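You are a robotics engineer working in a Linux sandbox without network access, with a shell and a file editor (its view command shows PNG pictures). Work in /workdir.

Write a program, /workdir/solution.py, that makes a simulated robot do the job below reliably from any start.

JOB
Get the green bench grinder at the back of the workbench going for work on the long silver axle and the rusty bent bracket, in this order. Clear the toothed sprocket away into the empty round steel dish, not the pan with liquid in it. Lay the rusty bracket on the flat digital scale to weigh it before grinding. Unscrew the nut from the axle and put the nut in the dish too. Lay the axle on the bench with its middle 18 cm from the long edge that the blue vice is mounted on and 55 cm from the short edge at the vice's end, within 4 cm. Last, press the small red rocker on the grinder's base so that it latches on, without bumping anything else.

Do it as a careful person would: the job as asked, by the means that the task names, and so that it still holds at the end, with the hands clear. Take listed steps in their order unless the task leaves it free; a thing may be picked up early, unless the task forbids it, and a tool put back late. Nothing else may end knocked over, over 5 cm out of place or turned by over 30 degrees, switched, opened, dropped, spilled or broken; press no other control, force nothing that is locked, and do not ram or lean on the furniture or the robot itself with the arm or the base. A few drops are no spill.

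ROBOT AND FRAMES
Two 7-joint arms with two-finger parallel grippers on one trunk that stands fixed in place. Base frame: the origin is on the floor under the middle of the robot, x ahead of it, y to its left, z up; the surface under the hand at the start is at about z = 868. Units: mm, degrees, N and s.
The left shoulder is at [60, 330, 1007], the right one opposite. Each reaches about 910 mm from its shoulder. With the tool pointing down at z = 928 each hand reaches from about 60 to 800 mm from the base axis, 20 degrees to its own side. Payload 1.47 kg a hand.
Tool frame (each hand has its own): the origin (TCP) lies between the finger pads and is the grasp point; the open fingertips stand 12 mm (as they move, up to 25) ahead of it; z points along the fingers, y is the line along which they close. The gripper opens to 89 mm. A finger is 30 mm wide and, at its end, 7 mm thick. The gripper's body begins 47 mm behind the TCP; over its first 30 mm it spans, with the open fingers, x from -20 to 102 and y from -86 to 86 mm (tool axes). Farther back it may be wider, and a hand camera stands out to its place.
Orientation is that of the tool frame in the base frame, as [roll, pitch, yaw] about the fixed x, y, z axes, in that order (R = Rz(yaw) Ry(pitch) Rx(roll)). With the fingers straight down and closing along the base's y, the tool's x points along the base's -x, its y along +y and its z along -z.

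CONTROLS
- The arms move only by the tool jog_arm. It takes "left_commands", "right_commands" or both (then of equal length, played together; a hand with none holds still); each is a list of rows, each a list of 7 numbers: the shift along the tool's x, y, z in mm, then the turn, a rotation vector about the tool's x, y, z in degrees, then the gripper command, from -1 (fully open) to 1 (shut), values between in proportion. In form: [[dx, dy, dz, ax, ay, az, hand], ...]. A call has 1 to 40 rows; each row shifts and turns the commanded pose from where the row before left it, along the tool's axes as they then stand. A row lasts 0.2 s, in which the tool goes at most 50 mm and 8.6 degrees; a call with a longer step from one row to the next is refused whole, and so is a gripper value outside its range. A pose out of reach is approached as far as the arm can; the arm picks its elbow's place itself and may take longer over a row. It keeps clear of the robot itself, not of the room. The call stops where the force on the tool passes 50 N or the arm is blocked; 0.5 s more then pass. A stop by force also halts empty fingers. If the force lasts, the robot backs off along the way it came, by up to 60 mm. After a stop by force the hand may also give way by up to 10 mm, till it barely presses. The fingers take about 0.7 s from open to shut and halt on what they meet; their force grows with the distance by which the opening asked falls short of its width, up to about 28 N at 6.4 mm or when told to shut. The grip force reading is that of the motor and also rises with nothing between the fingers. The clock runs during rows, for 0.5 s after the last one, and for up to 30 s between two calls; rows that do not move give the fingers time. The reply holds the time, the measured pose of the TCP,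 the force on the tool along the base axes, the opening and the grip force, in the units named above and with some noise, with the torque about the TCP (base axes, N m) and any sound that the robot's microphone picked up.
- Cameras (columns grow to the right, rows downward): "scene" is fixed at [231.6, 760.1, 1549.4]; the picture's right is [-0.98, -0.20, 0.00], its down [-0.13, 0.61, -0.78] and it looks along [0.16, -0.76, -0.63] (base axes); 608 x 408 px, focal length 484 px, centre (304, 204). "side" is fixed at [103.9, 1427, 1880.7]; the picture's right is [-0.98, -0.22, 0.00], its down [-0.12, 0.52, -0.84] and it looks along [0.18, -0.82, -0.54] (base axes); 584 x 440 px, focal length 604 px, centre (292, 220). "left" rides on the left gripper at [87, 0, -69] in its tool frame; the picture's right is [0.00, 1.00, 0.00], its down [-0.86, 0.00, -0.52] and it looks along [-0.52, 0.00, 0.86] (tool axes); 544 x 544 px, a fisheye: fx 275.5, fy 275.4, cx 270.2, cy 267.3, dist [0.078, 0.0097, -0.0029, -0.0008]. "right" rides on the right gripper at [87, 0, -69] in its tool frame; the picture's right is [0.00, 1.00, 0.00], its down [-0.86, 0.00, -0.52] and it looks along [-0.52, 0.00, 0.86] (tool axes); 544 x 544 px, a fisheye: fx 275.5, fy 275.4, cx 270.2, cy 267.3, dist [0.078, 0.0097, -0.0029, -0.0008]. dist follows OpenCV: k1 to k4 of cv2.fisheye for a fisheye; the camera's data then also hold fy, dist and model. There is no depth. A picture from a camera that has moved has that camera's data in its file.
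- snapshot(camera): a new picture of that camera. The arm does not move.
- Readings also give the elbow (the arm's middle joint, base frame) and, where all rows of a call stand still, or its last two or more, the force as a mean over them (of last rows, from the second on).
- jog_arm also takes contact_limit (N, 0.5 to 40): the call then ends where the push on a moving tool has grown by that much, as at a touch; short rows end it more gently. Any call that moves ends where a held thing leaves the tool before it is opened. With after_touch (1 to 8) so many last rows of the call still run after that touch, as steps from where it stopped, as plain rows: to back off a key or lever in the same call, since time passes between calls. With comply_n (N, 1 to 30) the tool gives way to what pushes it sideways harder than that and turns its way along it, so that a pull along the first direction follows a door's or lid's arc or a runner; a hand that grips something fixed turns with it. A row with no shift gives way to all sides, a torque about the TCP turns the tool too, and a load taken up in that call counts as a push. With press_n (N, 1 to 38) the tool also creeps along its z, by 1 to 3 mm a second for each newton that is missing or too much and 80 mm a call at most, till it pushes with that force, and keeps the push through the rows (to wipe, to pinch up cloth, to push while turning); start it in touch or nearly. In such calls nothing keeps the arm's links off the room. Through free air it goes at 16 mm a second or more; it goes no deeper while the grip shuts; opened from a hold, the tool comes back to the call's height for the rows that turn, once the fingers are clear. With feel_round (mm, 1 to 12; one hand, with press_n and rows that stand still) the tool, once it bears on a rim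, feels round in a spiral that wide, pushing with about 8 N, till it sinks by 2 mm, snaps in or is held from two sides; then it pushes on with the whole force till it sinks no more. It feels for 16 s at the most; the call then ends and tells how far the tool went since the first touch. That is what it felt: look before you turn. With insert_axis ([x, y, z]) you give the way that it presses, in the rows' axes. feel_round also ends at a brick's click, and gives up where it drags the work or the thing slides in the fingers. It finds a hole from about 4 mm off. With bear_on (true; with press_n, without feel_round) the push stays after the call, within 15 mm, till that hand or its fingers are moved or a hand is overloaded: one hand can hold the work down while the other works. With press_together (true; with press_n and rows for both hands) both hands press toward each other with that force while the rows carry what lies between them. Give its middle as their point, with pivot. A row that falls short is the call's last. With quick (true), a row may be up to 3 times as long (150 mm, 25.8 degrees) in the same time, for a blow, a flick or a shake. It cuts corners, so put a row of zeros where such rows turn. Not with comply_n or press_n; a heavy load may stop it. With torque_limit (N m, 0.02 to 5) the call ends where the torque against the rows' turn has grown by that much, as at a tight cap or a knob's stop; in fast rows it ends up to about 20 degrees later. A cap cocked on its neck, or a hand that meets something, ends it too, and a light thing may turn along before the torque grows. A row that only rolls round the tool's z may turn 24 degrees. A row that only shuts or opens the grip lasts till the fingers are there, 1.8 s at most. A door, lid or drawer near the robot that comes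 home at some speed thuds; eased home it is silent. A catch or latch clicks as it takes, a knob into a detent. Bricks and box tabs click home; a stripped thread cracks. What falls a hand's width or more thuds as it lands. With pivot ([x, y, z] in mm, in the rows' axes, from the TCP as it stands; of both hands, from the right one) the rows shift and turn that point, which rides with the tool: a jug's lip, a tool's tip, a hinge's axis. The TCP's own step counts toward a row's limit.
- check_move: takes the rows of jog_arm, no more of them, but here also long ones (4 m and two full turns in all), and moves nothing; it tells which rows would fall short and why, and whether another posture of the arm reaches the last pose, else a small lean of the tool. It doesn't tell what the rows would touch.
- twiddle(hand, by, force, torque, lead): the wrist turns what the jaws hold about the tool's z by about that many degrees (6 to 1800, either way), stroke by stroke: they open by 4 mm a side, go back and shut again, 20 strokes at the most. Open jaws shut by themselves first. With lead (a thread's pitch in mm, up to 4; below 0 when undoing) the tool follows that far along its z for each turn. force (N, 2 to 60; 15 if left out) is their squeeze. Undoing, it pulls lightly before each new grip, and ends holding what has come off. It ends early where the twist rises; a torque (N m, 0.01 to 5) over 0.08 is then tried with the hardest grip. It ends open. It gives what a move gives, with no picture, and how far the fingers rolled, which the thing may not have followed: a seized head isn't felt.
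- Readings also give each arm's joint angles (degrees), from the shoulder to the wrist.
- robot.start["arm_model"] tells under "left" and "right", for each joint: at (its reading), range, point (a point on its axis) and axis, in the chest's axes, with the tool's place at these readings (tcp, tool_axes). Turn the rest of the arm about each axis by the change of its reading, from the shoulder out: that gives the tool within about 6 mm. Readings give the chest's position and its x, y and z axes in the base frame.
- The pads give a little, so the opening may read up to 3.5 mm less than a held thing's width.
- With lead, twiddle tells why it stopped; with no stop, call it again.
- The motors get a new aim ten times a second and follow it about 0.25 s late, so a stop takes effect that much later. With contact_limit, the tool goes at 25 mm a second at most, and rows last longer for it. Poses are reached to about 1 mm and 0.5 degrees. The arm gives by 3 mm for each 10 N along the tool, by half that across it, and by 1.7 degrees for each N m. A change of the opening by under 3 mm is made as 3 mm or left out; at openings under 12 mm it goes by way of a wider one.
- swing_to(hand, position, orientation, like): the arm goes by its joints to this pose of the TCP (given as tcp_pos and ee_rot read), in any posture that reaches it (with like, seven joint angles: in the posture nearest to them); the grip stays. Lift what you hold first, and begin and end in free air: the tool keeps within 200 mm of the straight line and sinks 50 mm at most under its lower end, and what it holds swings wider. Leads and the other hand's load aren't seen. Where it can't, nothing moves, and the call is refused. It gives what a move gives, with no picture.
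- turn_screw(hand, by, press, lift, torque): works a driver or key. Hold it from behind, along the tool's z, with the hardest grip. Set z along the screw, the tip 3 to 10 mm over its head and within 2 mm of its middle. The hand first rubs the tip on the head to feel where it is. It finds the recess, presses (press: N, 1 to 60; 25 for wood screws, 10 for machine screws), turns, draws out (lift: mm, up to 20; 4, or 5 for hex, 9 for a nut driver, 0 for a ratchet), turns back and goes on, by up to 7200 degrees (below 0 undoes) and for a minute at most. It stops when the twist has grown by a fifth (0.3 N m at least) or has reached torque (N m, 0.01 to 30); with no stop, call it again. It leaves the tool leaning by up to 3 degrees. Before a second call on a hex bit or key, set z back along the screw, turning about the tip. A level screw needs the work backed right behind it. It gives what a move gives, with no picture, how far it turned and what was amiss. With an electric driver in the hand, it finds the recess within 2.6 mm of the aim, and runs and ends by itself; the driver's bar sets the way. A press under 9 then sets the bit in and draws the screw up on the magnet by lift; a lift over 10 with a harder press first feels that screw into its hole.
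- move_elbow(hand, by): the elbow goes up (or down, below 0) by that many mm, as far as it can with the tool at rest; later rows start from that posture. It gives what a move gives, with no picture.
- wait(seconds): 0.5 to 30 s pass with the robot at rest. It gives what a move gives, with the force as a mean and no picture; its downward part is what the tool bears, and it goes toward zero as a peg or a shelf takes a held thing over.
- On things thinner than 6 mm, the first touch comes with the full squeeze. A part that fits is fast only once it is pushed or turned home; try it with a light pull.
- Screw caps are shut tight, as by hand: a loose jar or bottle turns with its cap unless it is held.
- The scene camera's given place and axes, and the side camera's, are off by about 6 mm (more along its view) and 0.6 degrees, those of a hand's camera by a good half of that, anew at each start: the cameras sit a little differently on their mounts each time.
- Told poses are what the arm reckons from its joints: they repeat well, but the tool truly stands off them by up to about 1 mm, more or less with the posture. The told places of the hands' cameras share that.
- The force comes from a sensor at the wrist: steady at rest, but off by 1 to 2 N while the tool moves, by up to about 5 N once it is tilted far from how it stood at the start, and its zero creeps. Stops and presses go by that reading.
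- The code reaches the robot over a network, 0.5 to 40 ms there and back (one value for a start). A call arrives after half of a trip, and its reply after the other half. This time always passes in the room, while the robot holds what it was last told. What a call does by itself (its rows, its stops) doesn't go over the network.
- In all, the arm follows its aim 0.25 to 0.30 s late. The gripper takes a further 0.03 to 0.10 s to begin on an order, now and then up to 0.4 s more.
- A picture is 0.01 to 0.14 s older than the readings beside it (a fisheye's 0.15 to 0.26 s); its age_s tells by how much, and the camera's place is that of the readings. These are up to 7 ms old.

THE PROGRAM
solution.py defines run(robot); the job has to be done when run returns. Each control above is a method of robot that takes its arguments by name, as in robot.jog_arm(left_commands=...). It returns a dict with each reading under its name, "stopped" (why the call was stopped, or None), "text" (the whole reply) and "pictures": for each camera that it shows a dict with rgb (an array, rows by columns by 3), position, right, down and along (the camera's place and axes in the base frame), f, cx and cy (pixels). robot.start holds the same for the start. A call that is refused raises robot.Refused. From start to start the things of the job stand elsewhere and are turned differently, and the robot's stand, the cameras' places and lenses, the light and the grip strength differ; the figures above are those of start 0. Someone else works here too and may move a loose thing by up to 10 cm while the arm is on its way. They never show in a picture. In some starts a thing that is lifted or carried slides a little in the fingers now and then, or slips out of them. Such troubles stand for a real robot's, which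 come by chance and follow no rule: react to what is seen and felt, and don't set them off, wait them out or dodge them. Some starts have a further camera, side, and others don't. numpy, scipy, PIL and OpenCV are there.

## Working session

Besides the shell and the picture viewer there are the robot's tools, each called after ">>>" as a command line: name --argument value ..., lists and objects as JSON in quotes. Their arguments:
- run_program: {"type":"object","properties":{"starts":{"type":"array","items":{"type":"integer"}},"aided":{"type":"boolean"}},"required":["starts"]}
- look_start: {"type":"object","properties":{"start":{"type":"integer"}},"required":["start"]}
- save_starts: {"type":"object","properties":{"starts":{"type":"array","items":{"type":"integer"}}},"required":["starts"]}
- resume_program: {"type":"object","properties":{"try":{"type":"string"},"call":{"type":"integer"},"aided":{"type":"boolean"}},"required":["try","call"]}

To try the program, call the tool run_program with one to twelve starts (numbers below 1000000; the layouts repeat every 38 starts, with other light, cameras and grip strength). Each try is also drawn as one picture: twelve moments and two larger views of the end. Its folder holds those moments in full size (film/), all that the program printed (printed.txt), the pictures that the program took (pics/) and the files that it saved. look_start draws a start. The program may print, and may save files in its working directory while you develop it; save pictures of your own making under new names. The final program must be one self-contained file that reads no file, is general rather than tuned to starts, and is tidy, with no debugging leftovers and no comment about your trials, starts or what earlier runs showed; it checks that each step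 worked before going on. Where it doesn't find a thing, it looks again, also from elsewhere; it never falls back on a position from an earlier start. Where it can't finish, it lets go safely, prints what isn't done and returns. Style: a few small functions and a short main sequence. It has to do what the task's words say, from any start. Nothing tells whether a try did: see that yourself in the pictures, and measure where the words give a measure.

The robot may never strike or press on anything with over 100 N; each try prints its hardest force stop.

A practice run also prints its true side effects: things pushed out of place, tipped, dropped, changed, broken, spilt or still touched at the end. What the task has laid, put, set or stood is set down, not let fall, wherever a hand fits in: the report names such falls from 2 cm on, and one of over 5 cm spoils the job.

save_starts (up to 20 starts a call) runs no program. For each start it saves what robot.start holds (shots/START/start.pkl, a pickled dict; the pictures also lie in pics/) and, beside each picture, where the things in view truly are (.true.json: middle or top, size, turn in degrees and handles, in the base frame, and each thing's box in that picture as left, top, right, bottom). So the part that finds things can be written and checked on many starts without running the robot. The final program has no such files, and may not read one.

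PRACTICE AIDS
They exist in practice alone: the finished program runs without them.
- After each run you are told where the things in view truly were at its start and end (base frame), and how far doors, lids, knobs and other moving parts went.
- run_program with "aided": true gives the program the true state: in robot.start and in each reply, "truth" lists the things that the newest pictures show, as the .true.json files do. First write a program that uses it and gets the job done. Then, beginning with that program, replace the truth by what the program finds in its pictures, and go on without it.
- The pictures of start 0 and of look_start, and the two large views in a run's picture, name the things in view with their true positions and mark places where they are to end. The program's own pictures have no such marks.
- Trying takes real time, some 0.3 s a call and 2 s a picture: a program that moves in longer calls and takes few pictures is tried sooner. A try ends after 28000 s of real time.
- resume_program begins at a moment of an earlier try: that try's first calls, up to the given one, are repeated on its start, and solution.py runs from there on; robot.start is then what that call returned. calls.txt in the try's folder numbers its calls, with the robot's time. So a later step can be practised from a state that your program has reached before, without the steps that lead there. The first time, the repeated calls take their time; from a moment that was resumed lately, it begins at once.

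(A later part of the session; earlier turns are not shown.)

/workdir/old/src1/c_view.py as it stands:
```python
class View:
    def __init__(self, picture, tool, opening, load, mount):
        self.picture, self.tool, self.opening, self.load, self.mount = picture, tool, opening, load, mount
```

```bash
cd /workdir && ls && wc -l src/*.py && cat src/a_head.py
```

```text
axflip.py
b.sh
cam.py
dev.py
elb.py
exp1.py
exp2.py
exp3.py
final_v1.py
lg.sh
lib0.py
lib1.py
mkstress.py
mont.py
moved.py
nutview.py
old
perch_test.py
perch_view.py
pics
plan_test.py
runs
sh.py
shots
solution.py
src
src_v10
src_v11
src_v9
start0
tri.py
truth.py
v
va.py
vt.py
vu.py
vv.py
  221 src/a_head.py
  110 src/b_hand.py
  246 src/c_view.py
  160 src/d_plan.py
  311 src/e_job.py
   12 src/z_collect.py
   20 src/z_drops.py
   55 src/z_log.py
   29 src/z_stress.py
   13 src/z_true.py
   38 src/z_truth.py
 1215 total
"""Tidy the bench, take the nut off the axle and switch the grinder on.

Poses are 4 x 4 matrices in the base frame (mm). A thing's pose has its origin on the surface under it.
"""
import contextlib
import functools
import itertools
from collections import namedtuple

import cv2
import numpy as np
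from numpy.linalg import inv, norm
from scipy.optimize import least_squares
from scipy.spatial.transform import Rotation

BENCH = 868.0
UP = np.array([0.0, 0.0, 1.0])
FULL_OPEN = 88.8
NOTHING = np.zeros((0, 3))
SHOULDER = {"left": np.array([60.0, 330.0, 1007.0]), "right": np.array([60.0, -330.0, 1007.0])}
# Joint angles with the elbow up, for an arm that stands aside and for the one that turns the nut.
PARKED, TWISTING = [-22, -38, -13, 111, -8, 106, 12], [12, 0, 5, 112, 62, 60, -9]

# Room that each thing takes, as boxes (x0, x1, y0, y1, z0, z1) in its own frame, its foot first.
# For round things x is the radius. The bench's frame is at its front corner by the vice, with x along the short
# edge; its boxes are the room to leave beyond that edge. The "shaft" is the axle without its nut.
BULK = {
    "sprocket": [(-37, 37, -1, 1, 0, 10)],
    "dish": [(64, 73, -1, 1, 0, 26), (68, 76, -1, 1, 26, 42)],
    "bracket": [(-59, 59, -15, 15, 0, 4), (55, 59, -15, 15, 0, 35)],
    "axle": [(-99, 99, -6, 6, 3, 16), (-99, -90, -11, 11, 0, 19), (87, 99, -11, 11, 0, 19)],
    "shaft": [(-99, 99, -6, 6, 1, 16), (-99, -90, -11, 11, 0, 19)],
    "nut": [(-11, 11, -1, 1, 0, 10)],
    "scale": [(-110, 110, -85, 85, 0, 18)],
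    "vice": [(-136, -3, -85, 85, 0, 20), (-80, -4, -38, 38, 0, 80), (-230, -75, -68, 68, 0, 124)],
    "grinder": [(6, 155, -76, 76, 0, 58), (0, 6, -9, 9, 12, 44), (30, 150, -112, 112, 56, 80),
                (13, 150, -112, 112, 80, 193)]
    + [(x0, x1, y - w, y + w, z0, z1) for y in (-139, 139)
       for x0, x1, w, z0, z1 in ((-11, 170, 30, 32, 218), (-37, 0, 32, 60, 105), (-3, 40, 50, 185, 235))],
    "bench": [(90, 900, -600, -95, 0, 125), (220, 900, -600, -120, 0, 400)],
}
ROUND = ("sprocket", "dish", "nut")
THREAD = 1.5
VICE_TO_CORNER = (-138, -170)  # Where to begin looking for the bench's corner.
LOOSE = ("scale", "dish", "sprocket", "bracket", "axle", "shaft", "nut")
# Heights over the bench of the places that take things; the "mark" is where the axle is to lie.
FLOOR = {"bench": 0.0, "mark": 0.0, "dish": 14.0, "scale": 18.0}


class Trouble(Exception):
    """A step that could not be done."""


# ---------------------------------------------------------------- geometry

def unit(v):
    return np.asarray(v, float) / norm(v)


def shift(x=0.0, y=0.0, z=0.0):
    T = np.eye(4)
    T[:3, 3] = x, y, z
    return T


def turn(axes, *degrees):
    T = np.eye(4)
    T[:3, :3] = Rotation.from_euler(axes, degrees, degrees=True).as_matrix().reshape(3, 3)
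    return T


def pose(p, z, x):
    """The pose at p with its z axis along z and its x axis as near to x as can be."""
    z = unit(z)
    y = unit(np.cross(z, x))
    T = shift(*p)
    T[:3, :3] = np.column_stack([np.cross(y, z), y, z])
    return T


def carry(T, points):
    return np.asarray(points, float) @ T[:3, :3].T + T[:3, 3]


def gap(A, B):
    return norm(A[:3, 3] - B[:3, 3])


def angle(A, B):
    return np.degrees(Rotation.from_matrix(A[:3, :3].T @ B[:3, :3]).magnitude())


def yaw_of(T):
    return np.degrees(np.arctan2(T[1, 0], T[0, 0]))


def box_points(boxes, pitch):
    """Points on the faces of boxes."""
    out = []
    for box in boxes:
        lo, hi = np.array(box[0::2], float), np.array(box[1::2], float)
        axes = [np.linspace(a, b, int(np.ceil(abs(b - a) / pitch)) + 1) for a, b in zip(lo, hi)]
        grid = np.stack(np.meshgrid(*axes), -1).reshape(-1, 3)
        out.append(grid[((grid == lo) | (grid == hi)).any(1)])
    return np.vstack(out)


def circle(radius, x=0.0, y=0.0, n=48):
    t = np.linspace(0, 2 * np.pi, n + 1)
    return np.column_stack([x + radius * np.cos(t), y + radius * np.sin(t)])


def thing_points(name):
    if name in ROUND:
        return np.vstack([np.insert(circle(b[1], n=16), 2, z, 1) for b in BULK[name] for z in b[4:]])
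    return box_points(BULK[name], 12)


def without(things, *names):
    return {name: T for name, T in things.items() if name in BULK and name not in names}


def floor_at(things, points):
    """How high over the bench a thing would lie at these points; -1 off the bench or inside another thing."""
    floor = (carry(inv(things["bench"]), points)[..., :2] > 0).all(-1) - 1.0
    for name in sorted(without(things, "bench"), key=lambda name: name not in FLOOR):
        x, y, _ = np.moveaxis(carry(inv(things[name]), points), -1, 0)
        x0, x1, y0, y1 = np.add(BULK[name][0][:4], [8, -8, 8, -8])
        inside = np.hypot(x, y) < x1 if name in ROUND else (x0 < x) & (x < x1) & (y0 < y) & (y < y1)
        floor = np.where(inside, FLOOR.get(name, -1), floor)
    return floor


def lying(T):
    """The nearest pose that lies flat on the bench."""
    return shift(*T[:2, 3], BENCH) @ turn("z", yaw_of(T))


# ---------------------------------------------------------------- the hand's shape, reach and clearance

def tip(opening):
    """How far the fingertips stand ahead of the TCP."""
    return float(np.interp(opening, [0, 22, 45, 56, 67, 78, 89], [24.6, 25.4, 23.7, 22, 19.5, 16.3, 12.3]))


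def hand_boxes(opening):
    """Fingers with their links, and the gripper's body."""
    y, z, link = opening / 2, tip(opening), 56 + 0.36 * opening
    finger = [(-15, 15, y, y + 6, z - 13, z), (-15, 15, y, y + 13, z - 50, z - 13),
              (-14, 14, y, y + 26, -50, z - 50), (-14, 14, y, link, -85, -35 - 0.16 * opening)]
    fingers = [(a, b, s * c, s * d, e, f) for a, b, c, d, e, f in finger for s in (-1, 1)]
    return fingers, [(-24, 35, -53, 53, -80, -45), (-37, 38, -53, 53, -200, -80)]


@functools.cache
def hand_points(opening):
    fingers, body = hand_boxes(opening)
    fittings = [(-58, -37, -18, 18, -119, -81), (73, 111, -15, 15, -102, -65), (38, 73, -6, 6, -128, -98)]
    wrist = [np.insert(circle(r, n=20), 2, z, 1) for r, z in ((75, -215), (115, -250))]
    return np.vstack([box_points(fingers[:4], 8), box_points(fingers[4:] + body + fittings, 18)] + wrist)


def clearance(poses, points, things):
    """The least distance from the tool's points, at any of these poses, to these things; below 0 inside them."""
    cloud = np.vstack([carry(T, points) for T in poses])
    least = 100.0
    for name, T in things.items():
        local = carry(inv(T), cloud)
        if name in ROUND:
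            local = np.column_stack([np.hypot(local[:, 0], local[:, 1]), 0 * local[:, 0], local[:, 2]])
        first, last = local.min(0), local.max(0)
        for box in BULK[name]:
            lo, hi = np.array(box[0::2]), np.array(box[1::2])
            if np.maximum(lo - last, first - hi).max() < max(least, 0):
                outside = np.maximum(lo - local, local - hi)
                least = min(least, (norm(np.maximum(outside, 0), axis=1) + np.minimum(outside.max(1), 0)).min())
    return least


def unrolled(side, p, z):
    """The tool's pose at p, pointing along z, with the last joint about midway."""
    out = unit(unit((p - SHOULDER[side])[:2]) + unit((p - 247 * z - SHOULDER[side])[:2]))
    out = np.append(out, 0)
    return pose(p, z, out + (out @ z) / (1 - z[2]) * (UP - z))


def roll_of(side, T):
    return yaw_of(inv(unrolled(side, T[:3, 3], T[:3, 2])) @ T)


def reaches(side, T):
    arm = T[:3, 3] - 247 * T[:3, 2] - SHOULDER[side]
    along = arm @ T[:3, 2]
    stretch = np.hypot(along, norm(arm - along * T[:3, 2]) - 76)
    return 165 < stretch < 636 and (stretch < 560 or abs(roll_of(side, T)) < 171)


def strain(side, T):
    """A cost for postures near the last joint's stop."""
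    roll = abs(roll_of(side, T))
    return roll / 90 + max(roll - 160, 0) / 5


def straight(A, B, pace):
    """Poses on the shortest way from A to B, a row apart."""
    swing = Rotation.from_matrix(A[:3, :3].T @ B[:3, :3]).as_rotvec()
    path = []
    for t in np.linspace(0, 1, int(max(gap(A, B) / pace, angle(A, B) / 7)) + 2)[1:]:
        path.append((1 - t) * A + t * B)
        path[-1][:3, :3] = A[:3, :3] @ Rotation.from_rotvec(t * swing).as_matrix()
    return path


def sweep(side, a, b):
    """Poses a row apart between two stops, each given as place, pointing direction and roll."""
    for n in itertools.count(int(max(norm(a[:3] - b[:3]) / 30, abs(a[6] - b[6]) / 8)) + 2):
        path = [unrolled(side, s[:3], unit(s[3:6])) @ turn("z", s[6]) for s in np.linspace(a, b, n)]
        if max(map(angle, path, path[1:])) < 8.4:
            return path[1:]
```

```bash
cd /workdir && cat src/c_view.py
```

```text
# ---------------------------------------------------------------- seeing

Fit = namedtuple("Fit", "score share pose")  # A score over 1 counts as seen; share is the part that is in view.


class View:
    """One picture of a hand's fisheye camera, less what the hand and its load hide."""

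    def __init__(self, hand, picture, hidden=NOTHING):
        self.hand, self.lens = hand, picture
        self.told = shift(*picture["position"])
        self.told[:3, :3] = np.column_stack([picture[axis] for axis in ("right", "down", "along")])
        self.logs = np.log(cv2.GaussianBlur(np.float32(picture["rgb"]), (0, 0), 0.6) + 12)
        self.free = cv2.circle(np.zeros(self.logs.shape[:2], np.uint8), (272, 272), 300, 1, -1)
        self.free[432:] = 0
        for part in [box_points([box], 10) for box in hand_boxes(hand.read("width"))[0]] + [hidden]:
            if len(part):
                cv2.fillConvexPoly(self.free, cv2.convexHull(np.int32(self.pixels(carry(hand.measured(), part)))), 0)
        self.free = cv2.erode(self.free, np.ones((13, 13)), borderValue=0)

    def camera(self):
        return self.told @ shift(*self.hand.mount[:3]) @ turn("xyz", *self.hand.mount[3:])

    def pixels(self, points):
        x, y, z = np.moveaxis(carry(inv(self.camera()), points), -1, 0)
        r = np.hypot(x, y) + 1e-9
        t = np.minimum(np.arctan2(r, z), 1.5)
        s = t * np.polyval([*self.lens["dist"][::-1], 1], t * t) / r
        return np.stack([self.lens["cx"] + self.lens["f"] * s * x, self.lens["cy"] + self.lens["fy"] * s * y], -1)

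    def flat(self, points):
        """The colours (as logarithms) at a grid of points, and how well each of them is seen."""
        uv = np.float32(self.pixels(points))
        sight = self.camera()[:3, 3] - points
        detail = np.maximum(sight @ unit(np.cross(points[0, 1] - points[0, 0], points[1, 0] - points[0, 0])), 0)
        detail *= (300 / norm(sight, axis=-1)) ** 3 / 300
        free = cv2.remap(self.free, uv, None, cv2.INTER_NEAREST)
        return cv2.remap(self.logs, uv, None, cv2.INTER_LINEAR, borderMode=cv2.BORDER_REPLICATE), free * detail


def grid(T, span, pitch):
    """A square of points on the x-y plane of T."""
    steps = np.arange(-int(span / pitch), int(span / pitch) + 1) * pitch
    return carry(T, np.stack([*np.meshgrid(steps, steps), np.zeros((len(steps),) * 2)], -1))


def calibrate(views):
    """Find how the cameras truly sit on the hands, from marks on the bench that show in two views."""
    points, flats, pairs = grid(shift(560, 50, BENCH), 520, 1.3), [], []
    for view in views:
        logs, detail = view.flat(points)
        grey = logs.mean(-1)
        grain = cv2.GaussianBlur(grey, (0, 0), 1) - cv2.GaussianBlur(grey, (0, 0), 5)
        plain = (detail > 0.2) & (abs(grey - np.median(grey[detail > 0.2])) < 0.6) & (abs(grain) < 0.25)
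        view.hand.wood.append(np.median(logs[plain], 0))
        flats.append((np.uint8(np.clip(128 + 800 * grain, 0, 255)), cv2.erode(np.uint8(plain), np.ones((15, 15)))))
    for (a, (first, plain)), (b, (second, also)) in itertools.combinations(zip(views, flats), 2):
        here = cv2.goodFeaturesToTrack(first, 60, 0.05, 14, mask=plain & also, blockSize=7)
        if here is not None:
            there = cv2.calcOpticalFlowPyrLK(first, second, here, None, winSize=(21, 21), maxLevel=1)[0]
            back = cv2.calcOpticalFlowPyrLK(second, first, there, None, winSize=(21, 21), maxLevel=1)[0]
            good = (norm(back - here, axis=-1) < 0.4) & (norm(there - here, axis=-1) < 12)
            ends = [points[0, 0] + np.insert(1.3 * p[good], 2, 0, 1) for p in (here, there)]
            pairs.append([(view, carry(inv(view.camera()), p)) for view, p in zip((a, b), ends)])
    hands = list({view.hand: None for view in views})

    def on_bench(view, rays):
        camera = view.camera()
        rays = rays @ camera[:3, :3].T
        return camera[:2, 3] + rays[:, :2] * (BENCH - camera[2, 3]) / rays[:, 2:]

    def misfit(mounts):
        for hand, mount in zip(hands, mounts.reshape(-1, 6)):
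            hand.mount = mount * [3, 3, 3, 0.35, 0.35, 0.35]
        return np.concatenate([(on_bench(*a) - on_bench(*b)).ravel() for a, b in pairs] + [mounts] * 4)

    mounts = np.zeros(6 * len(hands))
    for slack in (3.0, 1.0):
        mounts = least_squares(misfit, mounts, loss="cauchy", f_scale=slack).x
    misfit(mounts)


def edges(height, weight, *lines):
    """A layer of a shape: edges along these polylines. Places and directions are complex numbers."""
    places, directions = [], []
    for line in lines:
        line = np.asarray(line, float) @ [1, 1j]
        for a, b in zip(line, line[1:]):
            n = int(abs(b - a) * 2) + 1
            places += list(a + (b - a) * (np.arange(n) + 0.5) / n)
            directions += [-((b - a) / abs(b - a)) ** 2] * n
    return height, "edge", np.array(places), np.array(directions) * weight / len(places)


def tint(height, weight, tone, inside, outside):
    """A layer of a shape: a tone that lies along some polylines and not along others."""
    inner, outer = edges(0, 1, *inside)[2], edges(0, 1, *outside)[2]
    return height, tone, np.r_[inner, outer], weight * np.r_[np.full(len(inner), 1 / len(inner)),
                                                             np.full(len(outer), -1 / len(outer))]


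def frame(x0, x1, y0, y1):
    return [(x0, y0), (x1, y0), (x1, y1), (x0, y1), (x0, y0)]


def rails(x0, x1, *ys):
    return [[(x0, y), (x1, y)] for y in ys]


TEETH = [carry(turn("z", k * 360 / 14), [(30, -4, 0), (36.5, -0.8, 0), (36.5, 0.8, 0), (30, 4, 0)])[:, :2]
         for k in range(14)]
HEAD = [(-90.5, -6), (-90.5, -10), (-98.5, -10), (-98.5, 10), (-90.5, 10), (-90.5, 6)]

# What each thing looks like from above: (turn after which it looks the same, least score, layers).
SHAPES = {
    "sprocket": (360 / 14, 0.27, [edges(6, 0.4, *TEETH), edges(7, 0.2, circle(28.5)),
                                  edges(9, 0.2, circle(10.3)), edges(9, 0.2, circle(17))]),
    "dish": (0, 0.42, [edges(42, 0.55, circle(74.5)), edges(3, 0.3, circle(63)),
                       tint(3, 0.15, "bright", [circle(54)], [circle(100)])]),
    "bracket": (360, 0.42, [edges(4, 0.35, [(45, -15), (-58.5, -15), (-58.5, 15), (45, 15)]),
                            edges(5, 0.15, circle(4.8, -45.5), circle(4.8, 19.5)),
                            edges(35, 0.15, frame(55.3, 59.3, -15, 15)),
                            tint(4, 0.35, "rust", rails(-54, 52, -10, 0, 10), [frame(-66, 70, -22, 22)])]),
    "axle": (180, 0.5, [edges(9.5, 0.25, *rails(-80, 80, -6, 6)), edges(11, 0.3, HEAD, np.negative(HEAD)),
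                        tint(11, 0.25, "bright", rails(-78, 78, -3, 0, 3), rails(-80, 80, -14, 14)),
                        tint(14, 0.2, "bright", [frame(x - 2, x + 2, -5, 5) for x in (-94, 94)],
                             [[(x, -8), (x, 8)] for x in (-106, 106)])]),
    "shaft": (360, 0.5, [edges(8, 0.35, *rails(-88, 95, -6, 6)), edges(11, 0.35, HEAD),
                         tint(11, 0.3, "bright", rails(-97, 78, -3, 0, 3), [frame(-106, 106, -14, 14)])]),
    "nut": (60, 0.5, [edges(10, 0.6, circle(11, n=6)), edges(10, 0.4, circle(5.6))]),
    "scale": (360, 0.5, [edges(18, 0.5, *rails(-92, 92, -84, 84), *([(x, -66), (x, 66)] for x in (-109, 109))),
                         edges(18, 0.2, frame(-98, -74, -30, 30), circle(8.5, -86, -55)),
                         tint(18, 0.3, "bright", [frame(-65, 98, -72, 72)], [frame(-122, 122, -97, 97)])]),
    "vice": (360, 0.42, [edges(10, 0.3, *rails(-120, -20, -84, 84), [(-5, -68), (-5, 68)]),
                         edges(20, 0.2, circle(8, -39, -67), circle(8, -39, 67)),
                         tint(10, 0.5, "blue", [frame(-125, -13, -77, 77)],
                              rails(-125, 5, -94, 94) + [[(5, -94), (5, 94)]])]),
    "grinder": (360, 0.5, [edges(100, 0.45, frame(-35.5, -3.5, -169, -109), frame(-35.5, -3.5, 109, 169)),
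                           tint(30, 0.3, "rust", rails(-2, 8, -5, 0, 5), rails(2, 12, -18, -14, 14, 18)),
                           tint(45, 0.25, "green", [frame(20, 90, -60, 60)], [frame(-70, -20, -60, 60)])]),
    "bench": (360, 0.5, [edges(0, 0.5, [(0, 0), (420, 0)]), edges(0, 0.5, [(0, 0), (0, 70)], [(0, 280), (0, 800)])]),
}
TONES = {"bright": [0.55, 0.55, 0.55], "rust": [3, -3, 0], "blue": [-1.6, 0, 1.6], "green": [-4, 5, -1]}


def evidence(views, points, kind):
    """Edge directions or a tone over a grid of points, as the views show them together; and where any view sees."""
    total, weight, pitch = np.zeros(points.shape[:2], complex), 0, norm(points[0, 1] - points[0, 0])
    for view in views:
        logs, detail = view.flat(points)
        if kind == "edge":
            blur = max(0.8, 0.9 / pitch)
            logs = cv2.GaussianBlur(logs, (0, 0), blur)
            slopes = (np.gradient(logs, axis=1) + 1j * np.gradient(logs, axis=0)) * blur
            shown = (slopes ** 2).mean(-1) / ((abs(slopes) ** 2).mean(-1) + 0.025 ** 2)
        else:
            shown = np.clip((logs - np.median(view.hand.wood, 0)) @ TONES[kind], 0, 1)
        total, weight = total + shown * detail ** 2, weight + detail ** 2
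    return total / (weight + 0.003), weight > 0.003


def match(layers, views, T, span, pitch, yaws):
    """For each of these yaws, a shape's scores on a grid round T; with the share of the shape that is in view at T."""
    reach = int(max(abs(layer[2]).max() for layer in layers) / pitch) + 1
    width, fields, share = (int(span / pitch) + reach + 0.5) * pitch, [], 0
    for height, kind, places, weights in layers:
        field, visible = evidence(views, grid(T @ shift(z=height), width, pitch), kind)
        fields.append(planes(field))
        share += visible[cells(places / pitch, visible)] @ abs(weights) / (1 if kind == "edge" else 2)
    for yaw in yaws:
        scores, spin = 0, np.exp(1j * np.radians(yaw))
        for field, (_, kind, places, weights) in zip(fields, layers):
            kernel = np.zeros((2 * reach + 1,) * 2, complex)
            np.add.at(kernel, cells(places * spin / pitch, kernel), weights * (spin ** 2 if kind == "edge" else 1))
            scores = scores + cv2.matchTemplate(field, planes(kernel), cv2.TM_CCORR)
        yield yaw, scores, share


def planes(array):
    return np.float32(np.dstack([array.real, array.imag]))


def cells(places, array):
    return tuple(np.int32(np.round(part)) + len(array) // 2 for part in (places.imag, places.real))


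def locate(name, views, T, span, swing=180.0, allowed=None):
    """The best fit of a thing's shape within a span and a swing of T, on the x-y plane of T."""
    period, least, layers = SHAPES[name]
    radius = max(abs(layer[2]).max() for layer in layers)
    coarse, swing = np.interp(radius, [50, 120, 800], [1.3, 3, 6]), min(swing, period / 2)
    for span, pitch in ((span, coarse), (2 * coarse, coarse / 3)):
        step = np.degrees(2.2 * pitch / radius)
        yaws, points = np.linspace(-swing, swing, 2 * int(np.ceil(swing / step)) + 1), grid(T, span, pitch)
        barred = ~allowed(points) if allowed else 0
        score, yaw, cell, share = max(
            ((scores - barred).max() - abs(yaw) / 8000, yaw, (scores - barred).argmax(), share)
            for yaw, scores, share in match(layers, views, T, span, pitch, yaws))
        T, swing = shift(*points.reshape(-1, 3)[cell] - T[:3, 3]) @ T @ turn("z", yaw), min(swing, step)
    return Fit(score / max(share, 0.5) / least, share, T)


def merit(fit):
    return fit.score * max(fit.share, 0.5)


def perches(dish):
    """Poses in which a fallen sprocket leans on the dish's rim, from outside or inside, or balances on it."""
    return [dish @ turn("z", bearing) @ shift(out, 0, up) @ turn("y", tilt) for bearing in range(0, 360, 15)
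            for out, up, tilt in ((100, 23, 38), (87, 28, 50), (79, 33, 64), (68, 42, 0), (48, 32, -28))]


def facing(views, T):
    """The view that shows the x-y plane of T best."""
    return max(views, key=lambda view: view.flat(grid(T, 30, 10))[1].sum() * unit((inv(T) @ view.camera())[:3, 3])[2])


def search(name, views, things, T, span, swing=180.0):
    """The best fit of a thing within a span and a swing of T, on the bench or on what else it may lie."""
    around = without(things, name) if name in ("sprocket", "bracket", "nut") else {"bench": things["bench"]}
    points, fits = grid(lying(T), span, min(span, 20)), [Fit(0.0, 0.0, T)]
    floors = floor_at(around, points)
    highest = FLOOR["dish" if name == "nut" else "scale"]  # The scale's button looks like a nut.
    for floor in np.unique(floors[(floors >= 0) & (floors <= highest)]):
        low, high = points[floors == floor].min(0), points[floors == floor].max(0)
        middle = shift(*(low + high) / 2 + floor * UP) @ turn("z", yaw_of(T))
        fits.append(locate(name, views, middle, min(span, (high - low).max() / 2 + 20), swing,
                           lambda places: floor_at(around, places) == floor))
    if name == "sprocket" and "dish" in things and max(map(merit, fits)) < 1.3:
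        fits += [locate(name, [facing(views, P)], P, 15) for P in perches(things["dish"]) if gap(P, T) < span + 15]
    return max(fits, key=merit)


def toward_nut(views, T):
    """The axle's pose with x pointing to the nut, beside which the thread shows as a dull band."""
    shine = evidence(views, grid(T @ shift(z=12), 87, 1), "bright")[0].real[84:91]
    return T @ turn("z", 180 * (shine[:, -6:].mean() > shine[:, :6].mean()))


def follow_up(name, view, things, T):
    """The fit of a thing that was last known at T: there, unless it shows clearly better some way off."""
    shape = "shaft" if name == "axle" else name
    near, far = (search(shape, [view], without(things, name), T, span, 75) for span in (9, 130))
    return near if near.score * near.share > 0.8 * far.score * far.share else far
```

```bash
cd /workdir && cat src/e_job.py
```

```text
# ---------------------------------------------------------------- the work

class Job:
    def __init__(self, robot):
        readings = dict(robot.start)
        self.hands = self.left, self.right = [Hand(robot, side, readings) for side in ("left", "right")]
        self.first_views = [View(hand, robot.start["pictures"][hand.side]) for hand in self.hands]
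        self.things = {}

    def tour(self, aside=0):
        """Views of the whole bench, taken by both hands once they are empty."""
        self.empty_hands()
        views = []
        for hand in (self.right, self.left):
            out = np.sign(SHOULDER[hand.side][1])
            for p, z, x in (([360, 70 + 290 * out, 1150], [0.45, 0, -1], [1, 0, 0]),
                            ([600, 30 + 230 * out, 1170], [0.45, 0, -1], [1, 0, 0]),
                            ([520, 10 + 60 * out, 1150], [0.45, 0, -1], [1, 0, 0]),
                            ([440, 20 + 120 * out, 1130], -UP, [0.2, -out, 0])):
                self.travel(hand, shift(abs(aside), aside) @ pose(p, z, x))
                views.append(hand.look())
        return views

    def survey(self):
        views = self.tour()
        calibrate(self.first_views + views)
        for name in ("vice", "bench", "grinder", "scale", "dish", "sprocket", "bracket", "axle"):
            views = self.seek(name, views)
        self.things["mark"] = self.things["bench"] @ shift(180, 550)

    def seek(self, name, views=None):
        """Find a thing anywhere on the bench, looking again from elsewhere if need be; return the views."""
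        for aside in (0, 45, -45):
            views = views or self.tour(aside)
            if name == "vice":
                fit = locate(name, views, shift(480, 0, BENCH), 420, 20)
            elif name == "bench":
                fit = locate(name, views, self.things["vice"] @ shift(*VICE_TO_CORNER), 70, 15)
            else:
                middle = self.things["bench"] @ shift(260, 400)
                fit = search(name, views, self.things, middle, 400, 20 if name == "grinder" else 180)
            if fit.score > 1:
                self.things[name] = toward_nut(views, fit.pose) if name == "axle" else fit.pose
                return views
            views = None
        raise Trouble(f"the {name} is nowhere to be seen")

    def update(self, hand, target):
        """Look, and correct the places of the loose things near the hand; False if the target isn't seen."""
        view, seen = hand.look(), target not in LOOSE
        for name in LOOSE:
            T = self.things.get(name)
            if T is not None and (name == target or norm((T - hand.here())[:2, 3]) < 260):
                fit = follow_up(name, view, self.things, T)
                if name == target and fit.score > 1:
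                    self.things[name], seen = fit.pose, True
                elif fit.score > 1.35 and fit.share > 0.85 and gap(fit.pose, T) > 8:
                    self.things[name] = fit.pose
        return seen

    def travel(self, hand, T):
        """Bring a hand to T, after the other one has made way."""
        self.park(self.right if hand is self.left else self.left)
        return hand.travel(T, without(self.things))

    def park(self, hand):
        """Move a hand off to its own side; a load stays low over the bench."""
        loaded = hand.holds()
        if loaded:
            T = self.things["bench"] @ shift(140, 720, 70) @ turn("z", -90) @ hand.held.tool
        else:
            T = unrolled(hand.side, np.array([230, 520 * np.sign(SHOULDER[hand.side][1]), 1190]), -UP)
        if gap(hand.here(), T) > 20 and hand.travel(T, without(self.things)) and not loaded:
            hand.unwind(PARKED)

    def step_back(self, hand):
        """Move a little aside, so that the fingers and their load no longer hide what was under them."""
        here, points = hand.here(), np.vstack([hand_points(hand.asked), hand.load()])
        for bearing in (180, 130, -130, 90, -90):
            T = shift(*(lying(here) @ turn("z", bearing))[:3, 0] * 100 + 20 * UP) @ here
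            if reaches(hand.side, T) and clearance([T], points, without(self.things)) > 20:
                return self.travel(hand, T)
        return False

    def approach(self, planner, name):
        """Hover over the planned pose and look, until the thing is where the plan has it; then return that plan."""
        plan = planner(self.things)
        for _ in range(6):
            if plan.hover is None:
                break
            hand, loaded, believed = plan.hand, plan.hand.held, self.things[name]
            self.hover(plan)
            if loaded and not hand.holds():
                break
            if not (self.update(hand, name) or self.step_back(hand) and self.update(hand, name) or loaded):
                self.seek(name)
            plan = planner(self.things)
            if plan.hand is hand and gap(believed, self.things[name]) < 15 and self.hover(plan):
                return plan
        return NO_PLAN

    def hover(self, plan):
        """Bring the hand to where its plan begins; a pose that it can't get to isn't planned again."""
        hand, loaded = plan.hand, plan.hand.held
        if not loaded and hand.asked != plan.opening:
            hand.grip(plan.opening)
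        arrived = self.travel(hand, plan.hover)
        if not arrived and (hand.holds() or not loaded):
            hand.failed.append(plan.tool)
        return arrived

    def holder(self, name):
        return next((hand for hand in self.hands if hand.holds() and hand.held.name == name), None)

    def empty_hands(self):
        for hand in (self.right, self.left):
            if hand.holds():
                self.set_down(hand, "bench")

    def take(self, name, onto, hands):
        """Pick a thing up and return the hand that holds it."""
        self.empty_hands()
        for _ in range(6):
            if name not in self.things:
                self.seek(name)
            plan = self.approach(lambda things: plan_grip(things, hands, name, onto), name)
            if plan.hover is None:
                self.slide(name, lambda things: plan_grip(things, hands, name, onto))
            elif self.pick(plan):
                return plan.hand
        raise Trouble(f"the {name} would not stay in the fingers")

    def pick(self, plan):
        hand, grip, T = plan.hand, plan.grip, plan.tool
        if hand.feel(shift(z=-9 * grip.low) @ T) and grip.low:
            hand.go(shift(z=tip(grip.width) - tip(grip.opening) + 0.7) @ hand.here())
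        if gap(hand.here(), T) < 4.5 or hand.here()[2, 3] < T[2, 3]:
            hand.grip(0)
            hand.held = grip if hand.spans(grip.width) else None
        else:
            hand.failed.append(T)
        if hand.held:
            hand.go(shift(z=8) @ hand.here(), 8.0)
            hand.feel(plan.hover, 10.0)
        if hand.holds():
            del self.things[grip.name]
            return True
        hand.grip(grip.opening)
        hand.go(plan.hover)
        if not self.update(hand, grip.name):
            del self.things[grip.name]
        return False

    def set_down(self, hand, onto):
        """Lower what a hand holds until it rests, let go, and look where it lies; False if it fell instead."""
        grip = hand.held
        for slack in (20, 20, 45, 45):
            plan = self.approach(lambda things: plan_berth(things, hand, grip, onto), onto)
            if plan.hover is None and hand.holds() and onto != "bench":
                return self.set_down(hand, "bench")
            landed = plan.hover is not None and self.lower(plan, slack)
            if landed or not hand.holds():
                self.things[grip.name] = shift(z=FLOOR[onto] * landed) @ lying(hand.here() @ inv(grip.tool))
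                hand.held = None
                if plan.hover is not None:
                    hand.grip(grip.width + 10)
                    hand.go(plan.hover, 15.0)
                hand.grip(FULL_OPEN)
                if not self.update(hand, grip.name) and not landed:
                    del self.things[grip.name]
                return landed
        raise Trouble(f"there is no place to set the {grip.name} down")

    def lower(self, plan, slack):
        """Go down until the load bears on the surface; rise again if it is met at the wrong height."""
        hand, T = plan.hand, plan.tool
        near = shift(*(plan.hover - T)[:3, 3] * 22 / HOVER) @ T
        if not hand.feel(near) and not hand.feel(shift(z=4) @ T, 7.0, 2.5):
            hand.feel(shift(z=-9) @ T, 5.0, 2.0)
        if hand.holds() and -7 < hand.here()[2, 3] - T[2, 3] < slack:
            return True
        hand.go(plan.hover)
        return False

    def lies_on(self, name, onto):
        if name not in self.things:
            return False
        if onto != "scale":
            return gap(lying(self.things[name]), self.things[onto]) < {"shaft": 30, "sprocket": 57, "nut": 66}[name]
        under = {key: self.things[key] for key in ("bench", onto)}
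        return np.mean(floor_at(under, carry(self.things[name], thing_points(name))) == FLOOR[onto]) > 0.7

    def put(self, name, onto):
        """Set a thing down in its place. One that fell there is set down anew, except in the narrow dish."""
        landed = False
        for _ in range(8):
            if name not in self.things and not self.holder(name):
                self.seek(name)
            if self.lies_on(name, onto) and (landed or onto == "dish"):
                return
            landed = self.set_down(self.holder(name) or self.take(name, onto, self.hands), onto)
        raise Trouble(f"the {name} did not come to rest in its place")

    def unscrew(self):
        for _ in range(5):
            grip = self.take("axle", "mark", [self.left]).held
            station = self.things["bench"] @ shift(190, 450, 130) @ turn("z", -90) @ turn("y", -35)
            if self.travel(self.left, station @ grip.tool) and self.left.holds() and self.twist_nut():
                return
            self.empty_hands()
            self.things.pop("axle", None)
        raise Trouble("the nut does not come off")

    def reseat(self, hand):
        """Look how far the axle has slid along itself in the fingers."""
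        grip = hand.held
        fit = locate("shaft", [hand.look(at_load=True)], hand.here() @ inv(grip.tool), 30, 0)
        if fit.score > 1:
            slid = carry(grip.tool @ inv(hand.here()), fit.pose[:3, 3])[0]
            hand.held = grip._replace(tool=shift(-slid) @ grip.tool)

    def twist_nut(self):
        """Turn the nut with the right hand while the left one holds the axle; True once it is off."""
        left, right = self.hands
        self.reseat(left)
        at_nut = left.here() @ inv(left.held.tool) @ pose([106.5, 0, 9.5], [-1, 0, 0], [0, 1, 0])
        right.grip(60)
        if not right.travel(at_nut @ shift(z=-130), without(self.things)):
            return False
        right.unwind(TWISTING)
        came_off = False
        if right.go(at_nut @ shift(z=-50)) and left.holds() and not right.feel(at_nut):
            right.grip(0)
            for stroke in range(32 if 16 < right.read("width") < 25 else 0):
                right.grip(38)
                right.go(at_nut @ shift(z=-THREAD * stroke * 160 / 360) @ turn("z", 85))
                reply = right.call("twiddle", hand="right", by=-160, force=20, lead=-THREAD)
                came_off = "come off" in reply["text"]
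                if reply["stopped"] or came_off or not left.holds():
                    break
        if came_off:
            right.asked, right.held = 0, grips("nut")[0]
            left.held = left.held and left.held._replace(name="shaft")
        else:
            right.grip(60)
        right.feel(right.here() @ shift(z=-45))
        return came_off

    def slide(self, name, planner, distances=(40, 70)):
        """Draw a thing along the bench with shut fingertips, until the planner finds room."""
        plan, stroke = plan_slide(self.things, self.hands, name, planner, distances)
        hand = plan.hand
        if self.hover(plan):
            touched = hand.feel(shift(z=-3) @ plan.tool, 4.0, 3.0)
            if touched != (name == "dish") and gap(hand.here(), plan.tool) < 20:
                hand.go(shift(*stroke) @ hand.here(), 2.5, **({"press_n": 6} if touched else {"contact_limit": 20}))
            hand.go(shift(*8 * (UP - unit(stroke) * (name == "dish"))) @ hand.here(), 5.0)
            hand.go(shift(*stroke * (name != "dish")) @ plan.hover)
        hand.grip(FULL_OPEN)
        self.update(hand, name)

    def switch_on(self):
        home = self.things["dish"]
        for _ in range(5):
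            plan = self.approach(lambda things: plan_press(things, self.hands), "grinder")
            if plan.hover is None:
                leeway = 44 - gap(self.things["dish"], home)
                self.slide("dish", lambda things: plan_press(things, self.hands), np.arange(leeway - 4, 3, -12)[::-1])
            elif self.press(plan):
                return
        raise Trouble("the rocker did not latch")

    def press(self, plan):
        hand, T = plan.hand, plan.tool
        hand.heard = ""
        if hand.feel(T):
            hand.failed.append(T)
        else:
            for force in (10, 22, 38):
                hand.feel(shift(*self.things["grinder"][:3, 0] * 20) @ T, force, 1.2)
                hand.go(T, 5.0)
                if "click" in hand.heard:
                    break
        hand.go(plan.hover)
        return "click" in hand.heard

    def let_go(self):
        with contextlib.suppress(Trouble):
            self.empty_hands()
        for hand in self.hands:
            self.park(hand)


def run(robot):
    job = Job(robot)
    steps = [("look over the bench", job.survey),
             ("put the sprocket in the dish", lambda: job.put("sprocket", "dish")),
             ("lay the bracket on the scale", lambda: job.put("bracket", "scale")),
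             ("unscrew the nut", job.unscrew),
             ("put the nut in the dish", lambda: job.put("nut", "dish")),
             ("lay the axle in its place", lambda: job.put("shaft", "mark")),
             ("switch the grinder on", job.switch_on)]
    try:
        while steps:
            steps[0][1]()
            steps.pop(0)
    except (Trouble, robot.Refused) as trouble:
        print(f"Stopped, as {trouble}. Not done:", "; ".join(words for words, _ in steps))
    job.let_go()
```

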